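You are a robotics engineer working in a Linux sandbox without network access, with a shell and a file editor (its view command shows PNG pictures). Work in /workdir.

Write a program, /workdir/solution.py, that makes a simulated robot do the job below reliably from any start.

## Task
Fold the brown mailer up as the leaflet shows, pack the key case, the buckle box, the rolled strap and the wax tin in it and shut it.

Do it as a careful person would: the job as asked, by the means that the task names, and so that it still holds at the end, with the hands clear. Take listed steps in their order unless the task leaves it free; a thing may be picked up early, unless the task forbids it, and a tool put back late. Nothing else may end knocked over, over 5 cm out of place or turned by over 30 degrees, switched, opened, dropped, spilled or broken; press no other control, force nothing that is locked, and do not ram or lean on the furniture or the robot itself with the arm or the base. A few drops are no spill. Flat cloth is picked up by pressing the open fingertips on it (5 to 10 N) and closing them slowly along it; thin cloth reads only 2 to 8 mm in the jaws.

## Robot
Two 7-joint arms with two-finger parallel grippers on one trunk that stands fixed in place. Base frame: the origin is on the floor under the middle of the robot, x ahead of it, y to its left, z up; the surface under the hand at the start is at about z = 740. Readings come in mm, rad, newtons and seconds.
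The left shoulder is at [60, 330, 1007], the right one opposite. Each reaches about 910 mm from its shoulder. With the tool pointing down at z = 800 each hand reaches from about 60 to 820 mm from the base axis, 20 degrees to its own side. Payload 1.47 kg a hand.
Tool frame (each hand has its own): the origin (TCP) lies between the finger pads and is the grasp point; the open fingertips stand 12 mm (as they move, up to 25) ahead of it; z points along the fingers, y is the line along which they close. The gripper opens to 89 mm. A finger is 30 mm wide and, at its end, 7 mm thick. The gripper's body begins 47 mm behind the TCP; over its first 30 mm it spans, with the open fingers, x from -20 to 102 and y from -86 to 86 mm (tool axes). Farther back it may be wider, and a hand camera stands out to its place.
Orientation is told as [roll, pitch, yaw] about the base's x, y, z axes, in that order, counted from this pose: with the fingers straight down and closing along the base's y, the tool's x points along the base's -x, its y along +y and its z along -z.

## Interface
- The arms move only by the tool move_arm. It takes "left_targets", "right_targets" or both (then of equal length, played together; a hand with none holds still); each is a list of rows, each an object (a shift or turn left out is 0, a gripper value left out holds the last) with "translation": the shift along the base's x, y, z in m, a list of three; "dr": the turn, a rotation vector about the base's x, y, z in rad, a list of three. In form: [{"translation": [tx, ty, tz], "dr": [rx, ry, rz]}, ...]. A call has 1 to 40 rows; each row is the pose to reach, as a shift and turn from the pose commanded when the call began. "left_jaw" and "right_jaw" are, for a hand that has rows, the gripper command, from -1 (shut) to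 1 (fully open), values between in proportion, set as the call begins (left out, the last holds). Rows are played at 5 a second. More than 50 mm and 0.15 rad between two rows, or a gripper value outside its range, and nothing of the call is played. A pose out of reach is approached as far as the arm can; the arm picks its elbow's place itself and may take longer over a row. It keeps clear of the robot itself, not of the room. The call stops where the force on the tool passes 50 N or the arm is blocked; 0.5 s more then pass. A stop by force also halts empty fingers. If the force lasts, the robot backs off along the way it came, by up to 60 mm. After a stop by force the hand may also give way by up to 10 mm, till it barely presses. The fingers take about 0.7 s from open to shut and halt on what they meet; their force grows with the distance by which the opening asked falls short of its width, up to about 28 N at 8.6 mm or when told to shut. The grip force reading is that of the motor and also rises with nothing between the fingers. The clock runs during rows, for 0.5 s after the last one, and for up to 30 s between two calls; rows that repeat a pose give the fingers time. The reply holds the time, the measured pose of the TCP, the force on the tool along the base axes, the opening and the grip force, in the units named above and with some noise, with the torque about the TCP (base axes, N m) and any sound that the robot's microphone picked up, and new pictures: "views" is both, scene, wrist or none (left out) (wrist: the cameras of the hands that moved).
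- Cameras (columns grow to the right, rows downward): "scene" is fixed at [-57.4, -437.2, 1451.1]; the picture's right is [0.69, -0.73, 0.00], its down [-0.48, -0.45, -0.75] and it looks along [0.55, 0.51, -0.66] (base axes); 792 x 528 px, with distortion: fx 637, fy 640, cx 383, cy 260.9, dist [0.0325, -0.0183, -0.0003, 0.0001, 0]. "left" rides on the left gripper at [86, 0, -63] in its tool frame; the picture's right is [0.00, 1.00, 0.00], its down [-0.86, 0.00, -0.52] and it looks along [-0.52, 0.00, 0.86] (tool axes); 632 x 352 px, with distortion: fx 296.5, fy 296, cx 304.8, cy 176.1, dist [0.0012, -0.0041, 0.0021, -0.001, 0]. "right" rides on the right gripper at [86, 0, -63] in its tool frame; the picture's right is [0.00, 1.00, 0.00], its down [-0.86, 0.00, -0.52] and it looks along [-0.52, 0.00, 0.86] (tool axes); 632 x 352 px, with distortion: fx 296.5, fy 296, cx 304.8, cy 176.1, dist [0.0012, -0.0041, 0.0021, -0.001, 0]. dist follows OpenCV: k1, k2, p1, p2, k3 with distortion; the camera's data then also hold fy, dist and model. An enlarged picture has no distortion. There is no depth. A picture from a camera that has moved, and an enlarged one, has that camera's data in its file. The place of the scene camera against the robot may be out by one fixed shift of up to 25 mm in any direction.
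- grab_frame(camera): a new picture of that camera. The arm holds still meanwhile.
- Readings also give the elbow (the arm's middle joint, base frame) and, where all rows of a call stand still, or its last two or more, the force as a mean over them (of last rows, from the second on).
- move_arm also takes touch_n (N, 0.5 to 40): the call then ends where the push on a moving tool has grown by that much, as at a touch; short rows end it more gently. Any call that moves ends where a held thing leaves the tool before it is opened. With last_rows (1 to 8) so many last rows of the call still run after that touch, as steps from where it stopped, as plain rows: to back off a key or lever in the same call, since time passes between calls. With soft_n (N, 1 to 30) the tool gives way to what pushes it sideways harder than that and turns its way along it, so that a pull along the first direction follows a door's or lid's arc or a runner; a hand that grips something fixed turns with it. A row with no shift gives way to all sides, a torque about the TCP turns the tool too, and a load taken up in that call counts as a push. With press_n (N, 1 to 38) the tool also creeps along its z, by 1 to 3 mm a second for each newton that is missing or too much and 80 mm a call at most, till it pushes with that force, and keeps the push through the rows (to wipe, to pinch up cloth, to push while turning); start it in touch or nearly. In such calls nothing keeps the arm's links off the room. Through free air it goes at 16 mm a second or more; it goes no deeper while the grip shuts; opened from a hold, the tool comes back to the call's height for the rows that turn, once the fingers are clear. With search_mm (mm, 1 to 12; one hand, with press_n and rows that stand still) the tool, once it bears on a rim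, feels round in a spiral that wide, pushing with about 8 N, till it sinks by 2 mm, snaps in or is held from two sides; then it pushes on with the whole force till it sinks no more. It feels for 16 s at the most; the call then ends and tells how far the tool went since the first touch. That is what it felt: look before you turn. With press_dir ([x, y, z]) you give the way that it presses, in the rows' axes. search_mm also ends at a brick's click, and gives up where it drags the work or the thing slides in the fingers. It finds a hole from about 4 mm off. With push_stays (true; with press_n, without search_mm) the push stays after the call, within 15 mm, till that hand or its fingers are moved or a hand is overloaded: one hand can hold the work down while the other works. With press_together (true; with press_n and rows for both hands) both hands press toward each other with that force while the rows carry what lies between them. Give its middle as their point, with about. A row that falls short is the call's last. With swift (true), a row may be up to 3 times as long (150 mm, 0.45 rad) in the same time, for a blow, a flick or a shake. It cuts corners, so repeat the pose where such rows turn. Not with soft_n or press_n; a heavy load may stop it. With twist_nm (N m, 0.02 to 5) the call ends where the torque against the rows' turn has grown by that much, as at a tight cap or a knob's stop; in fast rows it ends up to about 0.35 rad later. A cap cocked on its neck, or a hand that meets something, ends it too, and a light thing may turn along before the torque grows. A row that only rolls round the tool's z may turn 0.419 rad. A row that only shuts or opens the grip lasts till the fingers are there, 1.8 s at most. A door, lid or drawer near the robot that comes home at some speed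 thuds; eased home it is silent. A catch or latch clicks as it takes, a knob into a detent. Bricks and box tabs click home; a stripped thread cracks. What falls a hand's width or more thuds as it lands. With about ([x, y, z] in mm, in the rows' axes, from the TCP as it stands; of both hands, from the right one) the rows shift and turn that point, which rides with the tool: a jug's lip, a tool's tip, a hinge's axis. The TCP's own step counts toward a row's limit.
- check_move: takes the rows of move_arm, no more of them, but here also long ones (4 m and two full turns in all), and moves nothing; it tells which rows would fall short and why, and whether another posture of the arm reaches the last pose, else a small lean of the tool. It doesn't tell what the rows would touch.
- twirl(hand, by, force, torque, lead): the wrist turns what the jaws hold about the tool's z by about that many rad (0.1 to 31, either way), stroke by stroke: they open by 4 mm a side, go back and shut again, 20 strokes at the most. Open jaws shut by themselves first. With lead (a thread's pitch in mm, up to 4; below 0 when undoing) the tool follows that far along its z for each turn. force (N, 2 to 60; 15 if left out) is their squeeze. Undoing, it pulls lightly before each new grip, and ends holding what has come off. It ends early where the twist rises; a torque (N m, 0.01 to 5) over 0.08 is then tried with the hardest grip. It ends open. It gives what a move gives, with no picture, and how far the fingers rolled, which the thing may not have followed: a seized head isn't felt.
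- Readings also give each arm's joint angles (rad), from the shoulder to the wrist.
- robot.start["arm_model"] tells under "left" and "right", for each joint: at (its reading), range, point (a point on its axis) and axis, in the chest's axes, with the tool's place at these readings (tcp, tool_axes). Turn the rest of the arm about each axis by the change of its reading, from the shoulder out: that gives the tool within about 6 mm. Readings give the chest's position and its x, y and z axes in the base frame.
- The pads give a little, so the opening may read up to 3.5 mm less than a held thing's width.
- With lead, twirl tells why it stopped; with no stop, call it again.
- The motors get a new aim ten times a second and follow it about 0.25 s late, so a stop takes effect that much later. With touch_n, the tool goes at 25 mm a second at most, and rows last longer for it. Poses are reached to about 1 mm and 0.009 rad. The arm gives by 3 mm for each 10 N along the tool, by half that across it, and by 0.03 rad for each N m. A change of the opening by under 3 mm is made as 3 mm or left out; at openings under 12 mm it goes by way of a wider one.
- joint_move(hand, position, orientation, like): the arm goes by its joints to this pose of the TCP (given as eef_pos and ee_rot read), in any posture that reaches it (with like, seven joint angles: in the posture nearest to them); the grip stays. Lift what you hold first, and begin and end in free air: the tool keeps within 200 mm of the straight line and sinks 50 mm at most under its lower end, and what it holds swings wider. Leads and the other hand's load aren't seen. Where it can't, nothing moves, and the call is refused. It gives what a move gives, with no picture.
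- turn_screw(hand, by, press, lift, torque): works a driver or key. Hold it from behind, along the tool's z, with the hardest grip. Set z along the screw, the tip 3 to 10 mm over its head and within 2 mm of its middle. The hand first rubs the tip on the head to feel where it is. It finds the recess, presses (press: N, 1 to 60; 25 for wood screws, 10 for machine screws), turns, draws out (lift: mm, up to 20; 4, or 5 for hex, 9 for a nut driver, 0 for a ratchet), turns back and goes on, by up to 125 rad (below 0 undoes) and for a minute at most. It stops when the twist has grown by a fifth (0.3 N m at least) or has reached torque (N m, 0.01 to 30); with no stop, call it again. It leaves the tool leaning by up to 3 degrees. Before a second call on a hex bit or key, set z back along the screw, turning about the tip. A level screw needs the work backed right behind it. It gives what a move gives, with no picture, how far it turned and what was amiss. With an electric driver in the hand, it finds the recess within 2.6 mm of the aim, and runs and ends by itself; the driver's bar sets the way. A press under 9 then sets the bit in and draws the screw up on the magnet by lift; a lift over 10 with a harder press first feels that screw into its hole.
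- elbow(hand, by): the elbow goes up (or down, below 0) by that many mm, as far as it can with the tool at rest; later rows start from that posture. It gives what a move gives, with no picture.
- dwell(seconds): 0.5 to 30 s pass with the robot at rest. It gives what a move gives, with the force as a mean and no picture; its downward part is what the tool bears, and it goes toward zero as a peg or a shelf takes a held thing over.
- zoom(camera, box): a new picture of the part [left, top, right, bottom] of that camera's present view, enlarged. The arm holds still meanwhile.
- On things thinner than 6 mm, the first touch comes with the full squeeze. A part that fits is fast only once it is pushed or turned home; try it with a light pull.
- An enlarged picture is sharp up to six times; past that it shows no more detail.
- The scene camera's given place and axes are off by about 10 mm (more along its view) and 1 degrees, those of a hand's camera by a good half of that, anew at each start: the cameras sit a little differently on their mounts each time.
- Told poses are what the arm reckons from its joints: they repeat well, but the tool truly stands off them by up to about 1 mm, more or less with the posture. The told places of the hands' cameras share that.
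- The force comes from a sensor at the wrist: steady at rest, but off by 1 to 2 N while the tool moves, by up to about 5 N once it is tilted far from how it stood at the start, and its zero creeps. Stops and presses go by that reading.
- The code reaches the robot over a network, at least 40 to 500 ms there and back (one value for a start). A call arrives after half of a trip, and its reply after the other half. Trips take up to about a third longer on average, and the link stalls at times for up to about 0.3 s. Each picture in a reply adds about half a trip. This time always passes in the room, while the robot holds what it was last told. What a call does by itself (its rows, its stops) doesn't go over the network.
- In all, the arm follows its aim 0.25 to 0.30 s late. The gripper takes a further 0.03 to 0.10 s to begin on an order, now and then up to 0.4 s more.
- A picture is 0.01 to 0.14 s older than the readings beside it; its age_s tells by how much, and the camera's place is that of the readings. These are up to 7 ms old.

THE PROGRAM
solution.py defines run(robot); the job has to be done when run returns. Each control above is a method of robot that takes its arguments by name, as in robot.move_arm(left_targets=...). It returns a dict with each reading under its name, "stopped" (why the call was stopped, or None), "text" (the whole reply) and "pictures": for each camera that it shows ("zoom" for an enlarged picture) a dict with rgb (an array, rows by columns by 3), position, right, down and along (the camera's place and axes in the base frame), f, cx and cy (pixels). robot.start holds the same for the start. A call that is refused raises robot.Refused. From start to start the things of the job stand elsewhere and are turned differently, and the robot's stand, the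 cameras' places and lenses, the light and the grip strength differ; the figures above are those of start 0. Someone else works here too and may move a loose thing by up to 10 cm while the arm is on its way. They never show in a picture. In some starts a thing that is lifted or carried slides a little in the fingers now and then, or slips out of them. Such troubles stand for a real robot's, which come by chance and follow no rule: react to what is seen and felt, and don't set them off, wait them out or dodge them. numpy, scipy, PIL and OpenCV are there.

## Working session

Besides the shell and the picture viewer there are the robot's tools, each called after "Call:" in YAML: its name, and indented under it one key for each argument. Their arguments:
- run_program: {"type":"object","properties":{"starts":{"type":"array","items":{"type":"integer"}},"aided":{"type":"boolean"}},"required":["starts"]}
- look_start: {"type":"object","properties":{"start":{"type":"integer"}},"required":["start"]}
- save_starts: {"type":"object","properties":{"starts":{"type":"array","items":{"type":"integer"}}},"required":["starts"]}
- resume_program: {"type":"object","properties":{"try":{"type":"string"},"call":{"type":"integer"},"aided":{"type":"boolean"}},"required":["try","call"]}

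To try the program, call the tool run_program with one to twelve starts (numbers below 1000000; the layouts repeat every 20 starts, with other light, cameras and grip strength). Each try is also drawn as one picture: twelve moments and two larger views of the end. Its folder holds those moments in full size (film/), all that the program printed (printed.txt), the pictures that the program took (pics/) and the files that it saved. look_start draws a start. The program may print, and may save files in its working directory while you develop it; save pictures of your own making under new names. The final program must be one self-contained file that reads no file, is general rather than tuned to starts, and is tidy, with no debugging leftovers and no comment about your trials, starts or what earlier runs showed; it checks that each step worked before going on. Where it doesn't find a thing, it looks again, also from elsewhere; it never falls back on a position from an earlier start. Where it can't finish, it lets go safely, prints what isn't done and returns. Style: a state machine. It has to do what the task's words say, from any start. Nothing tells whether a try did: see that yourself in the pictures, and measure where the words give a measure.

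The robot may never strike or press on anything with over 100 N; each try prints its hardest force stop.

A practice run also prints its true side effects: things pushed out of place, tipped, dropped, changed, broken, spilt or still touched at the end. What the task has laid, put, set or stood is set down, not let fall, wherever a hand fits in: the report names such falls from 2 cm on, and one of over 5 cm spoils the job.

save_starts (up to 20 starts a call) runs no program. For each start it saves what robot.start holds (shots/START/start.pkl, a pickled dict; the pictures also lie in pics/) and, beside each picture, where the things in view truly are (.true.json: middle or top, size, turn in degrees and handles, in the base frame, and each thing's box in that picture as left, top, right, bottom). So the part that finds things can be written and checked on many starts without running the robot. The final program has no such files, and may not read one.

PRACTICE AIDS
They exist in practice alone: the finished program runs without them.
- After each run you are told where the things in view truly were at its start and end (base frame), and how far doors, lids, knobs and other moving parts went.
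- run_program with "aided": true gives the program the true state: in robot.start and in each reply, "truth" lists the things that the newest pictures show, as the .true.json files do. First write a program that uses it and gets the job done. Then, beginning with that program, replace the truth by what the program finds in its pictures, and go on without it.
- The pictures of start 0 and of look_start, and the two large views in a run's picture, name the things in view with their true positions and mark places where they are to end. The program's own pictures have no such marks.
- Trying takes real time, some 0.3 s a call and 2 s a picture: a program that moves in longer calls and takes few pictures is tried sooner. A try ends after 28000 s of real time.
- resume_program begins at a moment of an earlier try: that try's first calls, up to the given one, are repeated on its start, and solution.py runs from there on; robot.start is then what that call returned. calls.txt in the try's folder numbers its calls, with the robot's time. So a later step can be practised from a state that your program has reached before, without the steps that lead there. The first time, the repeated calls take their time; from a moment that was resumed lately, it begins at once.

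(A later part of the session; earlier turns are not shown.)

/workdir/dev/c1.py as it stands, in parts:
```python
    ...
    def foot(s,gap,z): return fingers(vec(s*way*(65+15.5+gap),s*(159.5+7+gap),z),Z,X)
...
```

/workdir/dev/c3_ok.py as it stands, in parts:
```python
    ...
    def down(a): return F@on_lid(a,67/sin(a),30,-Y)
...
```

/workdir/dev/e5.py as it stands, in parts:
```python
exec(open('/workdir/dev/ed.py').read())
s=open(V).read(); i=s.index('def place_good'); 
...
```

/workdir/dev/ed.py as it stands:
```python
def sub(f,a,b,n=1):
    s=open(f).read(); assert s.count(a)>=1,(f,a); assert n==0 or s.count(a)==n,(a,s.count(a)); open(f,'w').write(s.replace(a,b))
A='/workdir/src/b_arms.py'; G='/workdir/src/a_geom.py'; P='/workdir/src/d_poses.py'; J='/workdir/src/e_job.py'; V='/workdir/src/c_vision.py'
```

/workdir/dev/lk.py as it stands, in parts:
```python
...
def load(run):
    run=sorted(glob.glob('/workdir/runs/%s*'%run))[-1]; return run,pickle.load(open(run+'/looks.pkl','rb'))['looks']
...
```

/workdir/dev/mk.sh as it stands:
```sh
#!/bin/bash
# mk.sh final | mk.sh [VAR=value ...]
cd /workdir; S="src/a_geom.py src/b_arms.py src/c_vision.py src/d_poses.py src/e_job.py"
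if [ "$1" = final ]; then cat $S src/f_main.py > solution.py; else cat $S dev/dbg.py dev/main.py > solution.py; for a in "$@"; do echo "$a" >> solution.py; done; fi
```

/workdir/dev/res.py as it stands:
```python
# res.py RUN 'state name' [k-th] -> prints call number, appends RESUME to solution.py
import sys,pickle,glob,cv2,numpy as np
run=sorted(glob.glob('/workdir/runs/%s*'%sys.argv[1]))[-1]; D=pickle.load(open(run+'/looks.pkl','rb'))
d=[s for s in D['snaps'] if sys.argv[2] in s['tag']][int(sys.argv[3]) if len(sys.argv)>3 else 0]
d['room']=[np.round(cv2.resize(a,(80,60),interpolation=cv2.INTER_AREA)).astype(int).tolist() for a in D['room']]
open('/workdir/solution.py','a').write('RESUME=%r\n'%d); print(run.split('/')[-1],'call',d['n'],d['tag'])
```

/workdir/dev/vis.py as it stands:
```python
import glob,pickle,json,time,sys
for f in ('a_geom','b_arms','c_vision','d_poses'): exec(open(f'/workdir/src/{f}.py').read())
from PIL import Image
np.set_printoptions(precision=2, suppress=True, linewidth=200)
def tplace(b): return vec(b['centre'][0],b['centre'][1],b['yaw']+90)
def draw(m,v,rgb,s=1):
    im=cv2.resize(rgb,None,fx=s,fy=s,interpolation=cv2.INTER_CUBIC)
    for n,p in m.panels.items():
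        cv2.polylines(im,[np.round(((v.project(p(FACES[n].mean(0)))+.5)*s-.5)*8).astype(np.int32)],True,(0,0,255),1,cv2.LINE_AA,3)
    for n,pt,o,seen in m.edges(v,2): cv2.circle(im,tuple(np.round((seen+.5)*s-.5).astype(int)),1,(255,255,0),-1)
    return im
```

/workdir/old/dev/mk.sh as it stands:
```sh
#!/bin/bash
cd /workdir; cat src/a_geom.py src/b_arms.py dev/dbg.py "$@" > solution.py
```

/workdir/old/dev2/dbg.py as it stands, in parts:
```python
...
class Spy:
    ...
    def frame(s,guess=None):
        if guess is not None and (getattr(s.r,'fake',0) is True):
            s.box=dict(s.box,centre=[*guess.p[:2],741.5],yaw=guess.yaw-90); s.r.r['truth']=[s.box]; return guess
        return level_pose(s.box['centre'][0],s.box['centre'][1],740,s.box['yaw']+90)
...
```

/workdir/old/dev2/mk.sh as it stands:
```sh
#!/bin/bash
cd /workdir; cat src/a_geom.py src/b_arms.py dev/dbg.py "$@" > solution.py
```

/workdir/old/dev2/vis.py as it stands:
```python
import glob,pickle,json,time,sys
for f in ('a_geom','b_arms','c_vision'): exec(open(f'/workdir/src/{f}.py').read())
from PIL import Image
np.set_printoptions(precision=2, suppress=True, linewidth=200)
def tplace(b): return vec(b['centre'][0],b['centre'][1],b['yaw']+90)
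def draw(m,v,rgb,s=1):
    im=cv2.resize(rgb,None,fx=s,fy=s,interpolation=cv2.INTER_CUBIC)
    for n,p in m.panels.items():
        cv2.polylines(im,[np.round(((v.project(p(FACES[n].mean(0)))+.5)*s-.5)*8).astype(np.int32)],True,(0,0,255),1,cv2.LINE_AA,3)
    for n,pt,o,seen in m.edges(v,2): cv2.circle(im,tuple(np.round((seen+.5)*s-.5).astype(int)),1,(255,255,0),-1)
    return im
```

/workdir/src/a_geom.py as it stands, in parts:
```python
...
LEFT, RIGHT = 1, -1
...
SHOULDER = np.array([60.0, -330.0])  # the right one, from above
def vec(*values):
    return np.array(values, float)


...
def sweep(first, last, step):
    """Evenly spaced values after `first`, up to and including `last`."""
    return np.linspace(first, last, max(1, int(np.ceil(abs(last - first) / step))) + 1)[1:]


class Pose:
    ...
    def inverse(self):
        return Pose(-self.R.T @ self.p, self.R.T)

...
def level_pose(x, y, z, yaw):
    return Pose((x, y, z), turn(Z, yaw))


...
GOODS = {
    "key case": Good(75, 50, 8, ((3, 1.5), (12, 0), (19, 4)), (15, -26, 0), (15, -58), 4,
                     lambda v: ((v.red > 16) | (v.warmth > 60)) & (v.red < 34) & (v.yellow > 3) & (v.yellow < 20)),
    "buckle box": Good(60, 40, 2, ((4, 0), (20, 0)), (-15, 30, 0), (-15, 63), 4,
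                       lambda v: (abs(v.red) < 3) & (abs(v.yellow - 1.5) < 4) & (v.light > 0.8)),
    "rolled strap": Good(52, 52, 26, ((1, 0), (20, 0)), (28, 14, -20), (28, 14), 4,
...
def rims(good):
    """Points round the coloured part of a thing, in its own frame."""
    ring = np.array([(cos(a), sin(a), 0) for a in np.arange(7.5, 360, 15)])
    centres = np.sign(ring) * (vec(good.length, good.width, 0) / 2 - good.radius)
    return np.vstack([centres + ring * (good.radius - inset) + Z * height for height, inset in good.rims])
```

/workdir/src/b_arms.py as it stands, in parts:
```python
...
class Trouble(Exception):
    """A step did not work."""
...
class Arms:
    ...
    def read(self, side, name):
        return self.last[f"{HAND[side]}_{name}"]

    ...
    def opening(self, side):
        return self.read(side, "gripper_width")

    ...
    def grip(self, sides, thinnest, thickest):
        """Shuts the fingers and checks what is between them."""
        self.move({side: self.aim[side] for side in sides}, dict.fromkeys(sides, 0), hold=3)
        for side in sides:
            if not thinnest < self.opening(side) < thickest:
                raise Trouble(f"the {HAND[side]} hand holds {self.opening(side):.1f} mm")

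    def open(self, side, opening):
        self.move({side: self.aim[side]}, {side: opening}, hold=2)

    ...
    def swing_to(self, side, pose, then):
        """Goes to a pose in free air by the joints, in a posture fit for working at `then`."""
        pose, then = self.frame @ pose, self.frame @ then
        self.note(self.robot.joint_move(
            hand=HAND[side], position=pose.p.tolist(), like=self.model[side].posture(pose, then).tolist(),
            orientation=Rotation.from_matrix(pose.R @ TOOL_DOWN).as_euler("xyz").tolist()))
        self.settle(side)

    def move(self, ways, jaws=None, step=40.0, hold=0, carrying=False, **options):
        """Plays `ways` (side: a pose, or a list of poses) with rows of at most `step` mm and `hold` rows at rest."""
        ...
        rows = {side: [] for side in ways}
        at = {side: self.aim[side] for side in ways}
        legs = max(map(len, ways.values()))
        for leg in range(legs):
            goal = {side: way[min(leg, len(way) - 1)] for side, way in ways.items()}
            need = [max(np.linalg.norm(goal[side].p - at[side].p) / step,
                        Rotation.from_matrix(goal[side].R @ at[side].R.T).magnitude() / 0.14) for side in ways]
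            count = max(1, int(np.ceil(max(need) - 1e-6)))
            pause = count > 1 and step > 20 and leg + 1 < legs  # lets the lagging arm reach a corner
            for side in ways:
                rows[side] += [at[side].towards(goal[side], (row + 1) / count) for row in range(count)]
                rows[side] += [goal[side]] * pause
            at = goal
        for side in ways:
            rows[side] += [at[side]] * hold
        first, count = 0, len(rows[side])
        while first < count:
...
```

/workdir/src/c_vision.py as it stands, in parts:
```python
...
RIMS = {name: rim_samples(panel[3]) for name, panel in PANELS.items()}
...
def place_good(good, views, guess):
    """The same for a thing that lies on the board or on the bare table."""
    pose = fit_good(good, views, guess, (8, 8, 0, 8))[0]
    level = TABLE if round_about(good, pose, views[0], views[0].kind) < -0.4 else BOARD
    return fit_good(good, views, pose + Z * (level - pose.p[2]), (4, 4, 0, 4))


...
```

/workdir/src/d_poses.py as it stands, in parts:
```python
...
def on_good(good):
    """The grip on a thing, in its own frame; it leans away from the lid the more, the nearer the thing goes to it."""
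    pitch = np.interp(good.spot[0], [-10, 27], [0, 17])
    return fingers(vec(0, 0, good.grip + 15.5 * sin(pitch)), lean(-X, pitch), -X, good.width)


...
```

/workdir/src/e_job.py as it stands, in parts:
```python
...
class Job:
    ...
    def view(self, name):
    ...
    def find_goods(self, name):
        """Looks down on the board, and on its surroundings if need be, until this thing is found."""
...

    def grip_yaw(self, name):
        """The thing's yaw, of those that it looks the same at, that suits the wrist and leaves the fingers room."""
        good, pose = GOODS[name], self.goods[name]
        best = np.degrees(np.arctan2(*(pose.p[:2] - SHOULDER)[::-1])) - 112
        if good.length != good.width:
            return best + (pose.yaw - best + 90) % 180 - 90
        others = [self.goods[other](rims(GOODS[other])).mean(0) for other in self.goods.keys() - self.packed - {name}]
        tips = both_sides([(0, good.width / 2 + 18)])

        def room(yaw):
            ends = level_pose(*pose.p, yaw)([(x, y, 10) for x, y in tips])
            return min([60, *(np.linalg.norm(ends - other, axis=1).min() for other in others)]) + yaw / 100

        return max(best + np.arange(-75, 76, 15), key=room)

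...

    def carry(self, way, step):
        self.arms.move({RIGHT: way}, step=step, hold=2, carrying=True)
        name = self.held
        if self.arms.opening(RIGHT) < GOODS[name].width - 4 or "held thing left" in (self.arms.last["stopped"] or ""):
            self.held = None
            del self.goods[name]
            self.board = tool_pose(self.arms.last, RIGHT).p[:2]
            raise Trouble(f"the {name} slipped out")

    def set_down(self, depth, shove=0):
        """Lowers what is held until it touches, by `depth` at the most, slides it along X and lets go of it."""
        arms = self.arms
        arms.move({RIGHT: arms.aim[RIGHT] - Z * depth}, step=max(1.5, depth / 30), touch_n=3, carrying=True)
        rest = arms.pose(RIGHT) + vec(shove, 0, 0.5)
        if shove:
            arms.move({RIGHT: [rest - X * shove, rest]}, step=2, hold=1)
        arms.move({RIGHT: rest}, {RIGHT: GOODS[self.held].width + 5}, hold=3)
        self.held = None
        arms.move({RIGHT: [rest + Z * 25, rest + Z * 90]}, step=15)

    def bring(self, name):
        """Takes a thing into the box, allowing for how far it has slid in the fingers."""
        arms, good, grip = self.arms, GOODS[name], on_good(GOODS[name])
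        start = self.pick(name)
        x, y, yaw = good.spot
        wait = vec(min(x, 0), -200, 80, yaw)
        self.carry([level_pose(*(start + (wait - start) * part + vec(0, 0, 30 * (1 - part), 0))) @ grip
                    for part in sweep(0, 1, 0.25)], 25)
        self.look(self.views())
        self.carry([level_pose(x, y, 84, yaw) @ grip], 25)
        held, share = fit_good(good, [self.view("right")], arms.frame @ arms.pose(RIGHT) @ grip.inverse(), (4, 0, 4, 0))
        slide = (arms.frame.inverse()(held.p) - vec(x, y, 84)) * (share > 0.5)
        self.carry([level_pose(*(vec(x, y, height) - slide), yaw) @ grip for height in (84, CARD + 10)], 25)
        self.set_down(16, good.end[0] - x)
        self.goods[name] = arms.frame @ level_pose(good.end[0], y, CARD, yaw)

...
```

```bash
cd /workdir; awk '/== pack the key/{p=1} p' runs/072_start107/trace.txt | cut -c1-240; cat dev/lk.py; ls runs/072_start107/pics | tail -12; ls runs/072_start105/pics | tail -16
```

```text
== pack the key case at call 410 t880
411 t882 L[-0 -1 -0]w0 R[0 1 -2]w0 (500,149,-0) 22/0 
412 t884 L[-0 -0 0]w0 R[0 1 -1]w0 (500,149,-0) 22/0 
413 t886 L[-0 -0 0]w0 R[0 1 -1]w89 (500,149,-0) 22/0 
418 t901 L[-0 -0 -0]w0 R[-1 0 0]w70 (500,149,-0) 22/0 
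   good key case [ 563.  -195.7  749. ] 20.5 share 1.01 moved [0. 0. 0.] err [-1.  -0.7  0.5] -0.5
   MOVED key case [564.0, -195.0, 758.0] -> [535.0, -164.0, 758.0] -163.0 0
   good key case [ 538.1 -166.   749. ] 21.5 share -0.51 moved [0. 0. 0.] err [ 3.1 -2.   0.5] 4.5
422 t906 L[-0 -0 -0]w0 R[-1 0 0]w89 (500,149,-0) 22/0 
427 t918 L[-0 -0 0]w0 R[-1 0 -0]w70 (500,149,-0) 22/0 
   good key case [ 535.4 -163.4  749. ] -163.0 share 0.99 moved [0. 0. 0.] err [0.4 0.6 0.5] 0.0
   good key case [ 536.2 -164.2  749. ] -163.5 share 0.97 moved [0. 0. 0.] err [ 1.2 -0.2  0.5] -0.5
432 t924 L[-0 -0 0]w0 R[-1 -0 2]w70 (500,149,-0) 22/0  STOP stopped in row 6 (right hand): the force on the tool changed by as much as was asked; the 
!!  Trouble('the fingers came down on the key case')
== recover at call 432 t924
434 t927 L[-0 -0 0]w0 R[-1 0 0]w70 (500,149,-0) 22/0 
   measure [499.3 149.2  21.8] misfit 0.002 3.3s err [-0.7  0.2 -0.2] 
== pack the key case at call 442 t938
   good key case [ 536.6 -164.   749. ] -163.0 share 1.01 moved [0.5 0.1 0. ] err [ 1.6 -0.   0.5] 0.0
   good key case [ 536.3 -163.9  749. ] -162.5 share 0.97 moved [ 0.3 -0.2  0. ] err [1.3 0.1 0.5] 0.5
450 t954 L[-0 -0 0]w0 R[-1 -0 2]w70 (500,149,-0) 22/0  STOP stopped in row 6 (right hand): the force on the tool changed by as much as was asked; the 
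!!  Trouble('the fingers came down on the key case')
== recover at call 450 t954
451 t955 L[-0 -0 -0]w0 R[-1 0 1]w70 (500,149,-0) 22/0 
   measure [499.1 149.   21.9] misfit 0.002 2.2s err [-0.9  0.  -0.1] 
== pack the key case at call 460 t968
   good key case [ 535.3 -163.9  749. ] -163.3 share 1.02 moved [-0.1  0.2  0. ] err [0.3 0.1 0.5] -0.3
   good key case [ 536.3 -163.6  749. ] -162.2 share 0.97 moved [0. 0. 0.] err [1.3 0.4 0.5] 0.8
468 t983 L[-0 -0 0]w0 R[-1 -0 2]w70 (500,149,-0) 22/0  STOP stopped in row 6 (right hand): the force on the tool changed by as much as was asked; the 
!!  Trouble('the fingers came down on the key case')
== recover at call 468 t983
exec(open('/workdir/dev/vis.py').read())
def load(run):
    run=sorted(glob.glob('/workdir/runs/%s*'%run))[-1]; return run,pickle.load(open(run+'/looks.pkl','rb'))['looks']
def picture(run,looks,n):
    views=[l for l in looks if l['kind']=='view']; files=sorted(f for f in glob.glob(run+'/pics/*.png') if not f.split('/')[-1].startswith('000_'))
    i=[l['n'] for l in views].index(n); f=files[i]; assert views[i]['name'] in f.split('/')[-1],(f,views[i]['name'])
    d=json.load(open(f[:-3]+'json')); d['rgb']=np.array(Image.open(f).convert('RGB')); return views[i],d
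def getview(run,looks,n):
    l,d=picture(run,looks,n); v=View(l['name'],d,l['mount']); v.rgb=d['rgb']; return l,v
def sheet(ims,per,name='v'):
    ims=list(ims)
    while len(ims)%per: ims.append(ims[0]*0)
    Image.fromarray(np.vstack([np.hstack(ims[i:i+per]) for i in range(0,len(ims),per)])).save('/workdir/pics/%s.png'%name)
498_right.json
498_right.png
500_right.json
500_right.png
510_left.json
510_left.png
513_right.json
513_right.png
517_right.json
517_right.png
519_right.json
519_right.png
432_right.json
432_right.png
444_left.json
444_left.png
447_right.json
447_right.png
453_right.json
453_right.png
456_right.json
456_right.png
458_right.json
458_right.png
464_left.json
464_left.png
465_right.json
465_right.png
```

```bash
cd /workdir; for r in runs/0[5-7]*; do grep -H "MOVED" $r/trace.txt 2>/dev/null | python3 -c "
import sys,re,numpy as np
for l in sys.stdin:
    m=re.findall(r'\[([^\]]*)\]',l); a,b=[np.array(eval(x)) for x in m[:2]]
    if a[2]<762 and a[1]<20 and b[2]<790 and b[1]<20: print(l.strip()[5:], round(np.linalg.norm(a-b)))
"; done; python3 - <<'E'
import json,glob
for f in sorted(glob.glob('/workdir/shots/7/pics/*scene.true.json')):
    for t in json.load(open(f))['things']:
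        if 'mailer' not in t['name']: print({k:v for k,v in t.items() if k!='box'})
E
```

```text
057_start24/trace.txt:   MOVED buckle box [298.0, -252.0, 759.0] -> [301.0, -256.0, 759.0] 13.0 0 5
057_start24/trace.txt:   MOVED rolled strap [392.0, -230.0, 759.0] -> [396.0, -234.0, 759.0] 13.0 0 6
057_start24/trace.txt:   MOVED wax tin [377.0, -139.0, 758.0] -> [382.0, -144.0, 758.0] 12.0 0 7
058_start42/trace.txt:   MOVED wax tin [300.0, -272.0, 758.0] -> [393.0, -301.0, 758.0] 127.0 0 97
062_start64/trace.txt:   MOVED wax tin [377.0, -139.0, 758.0] -> [312.0, -171.0, 758.0] 10.0 0 72
062_start73/trace.txt:   MOVED key case [446.0, -169.0, 758.0] -> [474.0, -194.0, 758.0] 2.0 0 38
072_start104/trace.txt:   MOVED rolled strap [392.0, -230.0, 759.0] -> [333.0, -211.0, 759.0] 13.0 0 62
072_start104/trace.txt:   MOVED rolled strap [333.0, -211.0, 759.0] -> [319.0, -206.0, 759.0] 13.0 0 15
072_start107/trace.txt:   MOVED key case [564.0, -195.0, 758.0] -> [535.0, -164.0, 758.0] -163.0 0 42
072_start109/trace.txt:   MOVED key case [510.0, -146.0, 758.0] -> [481.0, -140.0, 758.0] -139.0 0 30
072_start109/trace.txt:   MOVED buckle box [447.0, -79.0, 759.0] -> [451.0, -83.0, 759.0] -136.0 0 6
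072_start116/trace.txt:   MOVED buckle box [354.0, -242.0, 759.0] -> [445.0, -234.0, 759.0] -85.0 0 91
{'name': 'key case', 'centre': [564.0, -195.0, 758.0], 'size': [75.0, 50.0, 19.0], 'yaw': -159.0, 'tilt': 0, 'foot_top_z': [749.0, 768.0]}
{'name': 'buckle box', 'centre': [533.0, -109.0, 759.0], 'size': [60.0, 40.0, 20.0], 'yaw': -159.0, 'tilt': 0, 'foot_top_z': [749.0, 769.0]}
{'name': 'rolled strap', 'centre': [442.0, -143.0, 759.0], 'size': [52.0, 52.0, 20.0], 'yaw': -159.0, 'tilt': 0, 'foot_top_z': [749.0, 769.0]}
{'name': 'wax tin', 'centre': [470.0, -232.0, 758.0], 'size': [44.0, 44.0, 18.0], 'yaw': -159.0, 'tilt': 0, 'foot_top_z': [749.0, 767.0]}
{'name': 'spares board', 'centre': [505.0, -162.0, 744.0], 'size': [180.0, 190.0, 9.0], 'yaw': -159.0, 'tilt': 0, 'foot_top_z': [740.0, 749.0]}
```

View /workdir/runs/072_start107/pics/500_right.png

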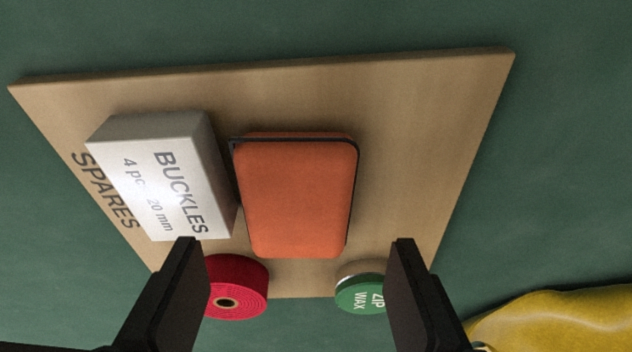

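```bash
cd /workdir; cat > /tmp/e.py <<'E'
exec(open('/workdir/dev/ed.py').read())
sub(A,"pause = count > 1 and step > 20 and leg + 1 < legs  #","pause = int(count > 1 and step > 20 and leg + 1 < legs)  #")
s=open(J).read()
a=s.index('    def grip_yaw(self, name):'); b=s.index('    def carry(self, way, step):')
s=s[:a]+'''    def gaps(self, name, good, pose):
        """The free gap on either side of a thing, where the fingers would come down."""
        others = [self.goods[other](footprint(GOODS[other])) for other in self.goods.keys() - self.packed - {name}]
        points = pose.inverse()(np.vstack([self.mailer.frame(RIMS["floor"][0]), *others]))
        beside = points[abs(points[:, 0]) < 19, 1]
        return [min([100, *(way * beside[way * beside > 0])]) - good.width / 2 for way in (1, -1)]

    def facing(self, name, good, pose):
        """Of the poses that a thing looks the same in, the one that leaves the hand most room and suits the wrist."""
        easy, circular = np.degrees(np.arctan2(*(pose.p[:2] - SHOULDER)[::-1])) - 112, good.length == good.width
        yaws = pose.yaw + np.arange(-360, 361, 15 if circular else 180)

        def merit(yaw):
            turned = level_pose(*pose.p, yaw)
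            camera_to_lid = np.linalg.norm(turned(-110 * X) - self.mailer.frame(70 * X))
            return (min(25, *self.gaps(name, good, turned)) + min(camera_to_lid, 220) / 10
                    - abs(yaw - easy - 75 * circular) / 100)

        return level_pose(*pose.p, max(yaws[abs(yaws - easy) < 135], key=merit))

    def take(self, name, good, pose, least_gap):
        """Looks closely at a thing and grips it. Returns its pose, or None if it is not there or too hemmed in."""
        arms, views = self.arms, []
        pose = self.facing(name, good, pose)

        def hand(height):
            return arms.frame.inverse() @ pose @ on_good(good) + Z * height

        arms.swing_to(RIGHT, hand(130), hand(0))
        for height in (90, 32):
            arms.move({RIGHT: hand(height)}, {RIGHT: good.width + 20}, hold=2)
            views.append(self.view("right"))
            pose, share = place_good(good, views, pose)
            if share < 0.7 or (gap := min(self.gaps(name, good, pose))) < least_gap:
                return None
        arms.move({RIGHT: hand(28)}, {RIGHT: good.width + 2 * np.clip(gap - 15, 3.5, 10)}, hold=1)
        arms.move({RIGHT: hand(0)}, step=5, hold=1, touch_n=6)
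        if arms.pose(RIGHT).p[2] > hand(6.5).p[2]:
            del self.goods[name]
            raise Trouble(f"the fingers found no room round the {name}")
        arms.grip([RIGHT], good.width - 4, good.width + 3)
        self.held = name
        return pose

    def make_room(self, name, pose, gaps):
        """Takes a thing by its ends and slides it away from what lies too near its side."""
        arms, good = self.arms, GOODS[name]
        if self.take(name, good._replace(length=good.width, width=good.length), pose @ level_pose(0, 0, 0, 90), -np.inf):
            away, shift = np.sign(gaps[0] - gaps[1]) * pose.R[:, 1] @ arms.frame.R, 22 - min(gaps)
            further = shift + 22 * (max(gaps) < shift + 22)  # to shove aside what lies on its other side
            self.carry([arms.aim[RIGHT] + away * far + Z * 2 for far in (0, further, shift)], 5)
            self.set_down(5)

    def pick(self, name):
        """Grips a thing across its width, once the fingers have room for that. Returns where it lay."""
        good = GOODS[name]
        for attempt in range(5):
            if attempt:
                self.find_goods(name)
            pose = self.facing(name, good, self.goods[name])
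            if min(gaps := self.gaps(name, good, pose)) < 18:
                self.make_room(name, pose, gaps)
            elif pose := self.take(name, good, pose, 16):
                return pose
        raise Trouble(f"the {name} could not be gripped")

'''+s[b:]
open(J,'w').write(s)
sub(J,'''        arms.move({RIGHT: rest}, {RIGHT: GOODS[self.held].width + 5}, hold=3)
''','''        arms.move({RIGHT: rest}, {RIGHT: max(arms.opening(RIGHT), GOODS[self.held].width) + 5}, hold=3)
''')
sub(J,'''        start = self.pick(name)
        x, y, yaw = good.spot
        wait = vec(min(x, 0), -200, 80, yaw)
        self.carry([level_pose(*(start + (wait - start) * part + vec(0, 0, 30 * (1 - part), 0))) @ grip
                    for part in sweep(0, 1, 0.25)], 25)
''','''        lay, (x, y, yaw) = arms.frame.inverse() @ self.pick(name), good.spot
        self.carry([level_pose(*lay.p[:2], 40, lay.yaw) @ grip], 10)
        start = vec(min(lay.p[0], -90), lay.p[1], 70, (lay.yaw + 290) % 360 - 290)  # where it can turn clear of the lid
        self.carry([level_pose(*place) @ grip for place in np.linspace(start, (-90, -200, 80, yaw), 5)], 25)
''')
open(G,'a').write('''

def footprint(good):
    """Closely spaced points round a thing's foot."""
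    ring = rims(good._replace(rims=((0, 0),)))
    return np.vstack(np.linspace(ring, np.roll(ring, 1, axis=0), 8))
''')
E
python3 /tmp/e.py; tail -22 src/a_geom.py; head -3 src/b_arms.py; dev/mk.sh GIVEUP=4 "STOP='fold the wings in'"; python3 dev/res.py 072_start107 'pack the key' 1
```

```text
                     lambda v: ((v.red > 16) | (v.warmth > 60)) & (v.red < 34) & (v.yellow > 3) & (v.yellow < 20)),
    "buckle box": Good(60, 40, 2, ((4, 0), (20, 0)), (-15, 30, 0), (-15, 63), 4,
                       lambda v: (abs(v.red) < 3) & (abs(v.yellow - 1.5) < 4) & (v.light > 0.8)),
    "rolled strap": Good(52, 52, 26, ((1, 0), (20, 0)), (28, 14, -20), (28, 14), 4,
                         lambda v: (v.red > 25) & (v.yellow < 2)),
    "wax tin": Good(44, 44, 22, ((11, 1), (18, 1)), (-24, 5, 0), (-15, 5), 8,
                    lambda v: (v.yellow > 2) & ((v.yellow - v.red > 23) & (v.red < -12) | (v.red * v.light < -16)
                                                | (v.red < -4) & (v.light > 1.65))),
}


def rims(good):
    """Points round the coloured part of a thing, in its own frame."""
    ring = np.array([(cos(a), sin(a), 0) for a in np.arange(7.5, 360, 15)])
    centres = np.sign(ring) * (vec(good.length, good.width, 0) / 2 - good.radius)
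    return np.vstack([centres + ring * (good.radius - inset) + Z * height for height, inset in good.rims])


def footprint(good):
    """Closely spaced points round a thing's foot."""
    ring = rims(good._replace(rims=((0, 0),)))
    return np.vstack(np.linspace(ring, np.roll(ring, 1, axis=0), 8))

# ---------------------------------------------------------------- the arms

072_start107 call 442 pack the key case
```

```bash
cd /workdir && ls src dev && wc -l src/*.py && cat dev/main.py && cat dev/mk.sh
```

```text
dev:
aim.py
aimnow.py
c1.py
c2.py
c3.py
c3_ok.py
comp.py
dbg.py
e1.py
e2.py
e3.py
e4.py
e5.py
ed.py
fake.py
gv.py
jl.py
lay.py
lg.py
lib0.py
lk.py
main.py
mk.sh
ortho.py
over.py
reach.py
rel.py
res.py
search.py
search2.py
t1.py
t10.py
t11.py
t12.py
t2.py
t20.py
t3.py
t30.py
t31.py
t32.py
t33.py
t34.py
t35.py
t36.py
t37.py
t38.py
t39.py
t4.py
t40.py
t41.py
t42.py
t43.py
t44.py
t45.py
t46.py
t47.py
t48.py
t49.py
t5.py
t50.py
t51.py
t52.py
t53.py
t54.py
t55.py
t56.py
t57.py
t58.py
t59.py
t6.py
t7.py
t8.py
t9.py
tip.py
v1.py
v2.py
v3.py
v4.py
v5.py
v6.py
v7.py
view.py
vis.py
x1.py
x2.py
x3.py
x60.py

src:
a_geom.py
b_arms.py
c_vision.py
d_poses.py
e_job.py
f_main.py
  193 src/a_geom.py
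  194 src/b_arms.py
  351 src/c_vision.py
  191 src/d_poses.py
  680 src/e_job.py
    4 src/f_main.py
 1613 total

GUIDE=False; RESUME=None; STOP=None; GIVEUP=3
class Quit(Exception): pass
class DevJob(Job):
    def __init__(s,robot):
        Job.__init__(s,robot); robot.job=s; s.looks=[]; s.snaps=[]; s.troubles=0; s.shot=[]
    def snap(s):
        P=lambda p:(p.p.tolist(),p.R.tolist())
        return dict(n=s.robot.n,tag=s.robot.tag,mounts={k:v.tolist() for k,v in s.mounts.items()},mailer=s.mailer and (s.mailer.place.tolist(),{k:float(v) for k,v in s.mailer.angles.items()}),unseen={k:float(v) for k,v in s.unseen.items()},
            places=[s.places[id(k)].tolist() if id(k) in s.places else None for k in (FOR_WALLS,FOR_SIDES,FOR_LID)],goods={k:P(v) for k,v in s.goods.items()},packed=sorted(s.packed),checked=sorted(s.checked),board=list(map(float,s.board)),clicks=s.arms.clicks)
    def restore(s,d):
        s.mounts={k:np.array(v) for k,v in d['mounts'].items()}; s.adopt(Mailer(*d['mailer'])); s.unseen=d['unseen']; s.places={id(k):np.array(v) for k,v in zip((FOR_WALLS,FOR_SIDES,FOR_LID),d['places']) if v}
        s.goods={k:Pose(v[0],np.array(v[1])) for k,v in d['goods'].items()}; s.packed=set(d['packed']); s.checked=set(d['checked']); s.board=np.array(d['board']); s.arms.clicks=d.get('clicks',2*sum(s.mailer.angles[k+' inner']>85 for k in HAND.values()))
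        s.room=Room.__new__(Room); s.room.clear,s.room.inland,s.room.free=[cv2.resize(np.array(a,np.float32),TableMap.SHAPE[::-1]) for a in d['room']]
    def save(s):
        s.robot.dump(); pickle.dump(dict(looks=s.looks,snaps=s.snaps,room=s.room and (s.room.clear,s.room.inland,s.room.free*1.0)),open('looks.pkl','wb'))
    def wrap(s,name,f):
        def g():
            s.robot.tag=name; s.snaps.append(s.snap()); s.save(); trace(f'== {name} at call {s.robot.n} t{s.robot.t:.0f}')
            if name==STOP or s.troubles>=GIVEUP: raise Quit()
            try: f()
            except (Trouble,s.robot.Refused) as e: s.troubles+=1; trace('!! ',repr(e)); print(f'[{s.robot.n}] ',end=''); raise
        return g
    def states(s): return {k:(s.wrap(k,f),met) for k,(f,met) in Job.states(s).items()}
    def recover(s): s.wrap('recover',lambda:Job.recover(s))()
    def view(s,name):
        v=Job.view(s,name); v.n=s.robot.n; s.shot.append((s.robot.n,name)); s.lastviews=(getattr(s,'lastviews',[])+[v])[-2:]
        s.looks.append(dict(kind='view',n=s.robot.n,name=name,tag=s.robot.tag,things=dict(s.robot.things),held=s.held,mount=v.mount,tool=(tool_pose(s.arms.last,RIGHT).p,tool_pose(s.arms.last,RIGHT).R)))
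        return v
    def judged(s,f,kind,views=None):
        r=s.robot; before=s.mailer; unseen=dict(s.unseen); s.shot=[(v.n,v.name) for v in views or []]; t=time.process_time(); err=None
        try: f()
        except Trouble as e: err=e
        dt=time.process_time()-t; m=s.mailer
        s.looks.append(dict(kind=kind,shots=list(s.shot),tag=r.tag,before=before and (before.place,before.angles),unseen=unseen,after=m and (m.place,m.angles),truth=r.box and (r.place(),dict(r.ang)),mounts=dict(s.mounts),err=str(err)))
        if m is not None:
            msg=f'   {kind} {m.place} misfit {m.misfit(views or s.lastviews):.3f} {dt:.1f}s'
            if r.box:
                d=m.place-r.place(); bad={abbr(k):(round(v),round(r.ang[k])) for k,v in m.angles.items() if abs(v-r.ang.get(k,v))>4}
                msg+=f' err {d} {bad or ""}'
                if GUIDE and (err or np.abs(d[:2]).max()>2.5 or abs(d[2])>1.2):
                    msg+=f' GUIDED {err}'; print(r.n,r.tag,msg); s.adopt(Mailer(r.place(),{**m.angles,**r.ang})); s.unseen={}; err=None
            trace(msg)
        if err: raise err
    def look(s,views): s.judged(lambda:Job.look(s,views),'look',views)
    def measure(s): s.judged(lambda:Job.measure(s),'measure')
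    def survey(s): s.judged(lambda:Job.survey(s),'survey')
    def goal_frame(s,st):
        r=Job.goal_frame(s,st); trace('   goal',r[0]); return r
_fg=fit_good
def fit_good(good,views,guess,*a):
    p,sh=_fg(good,views,guess,*a); name=[k for k,g in GOODS.items() if g is good][0]; t=SPY.things.get(name)
    if a and a[0] in((4,0,4,0),(8,8,0,4)) or a and a[0]==(4,4,0,4) and views[0].camera.p[2]<1050: trace(f'   good {name} {p.p} {p.yaw:.1f} share {sh:.2f} moved {p.p-guess.p}',*(['err',p(Z*good.rims[-1][0]/2)-t['centre'],'%.1f'%((p.yaw-t['yaw']+90)%180-90)] if t else []))
    return p,sh
def run(robot):
    global SPY
    robot=SPY=Spy(robot,RESUME['n'] if RESUME else 0); job=DevJob(robot)
    if RESUME: job.restore(RESUME)
    try: job.run()
    except Quit: pass
    finally:
        job.save(); print('end',robot.tag,'call',robot.n,'t',round(robot.t),'shorts',robot.shorts)
#!/bin/bash
# mk.sh final | mk.sh [VAR=value ...]
cd /workdir; S="src/a_geom.py src/b_arms.py src/c_vision.py src/d_poses.py src/e_job.py"
if [ "$1" = final ]; then cat $S src/f_main.py > solution.py; else cat $S dev/dbg.py dev/main.py > solution.py; for a in "$@"; do echo "$a" >> solution.py; done; fi
```

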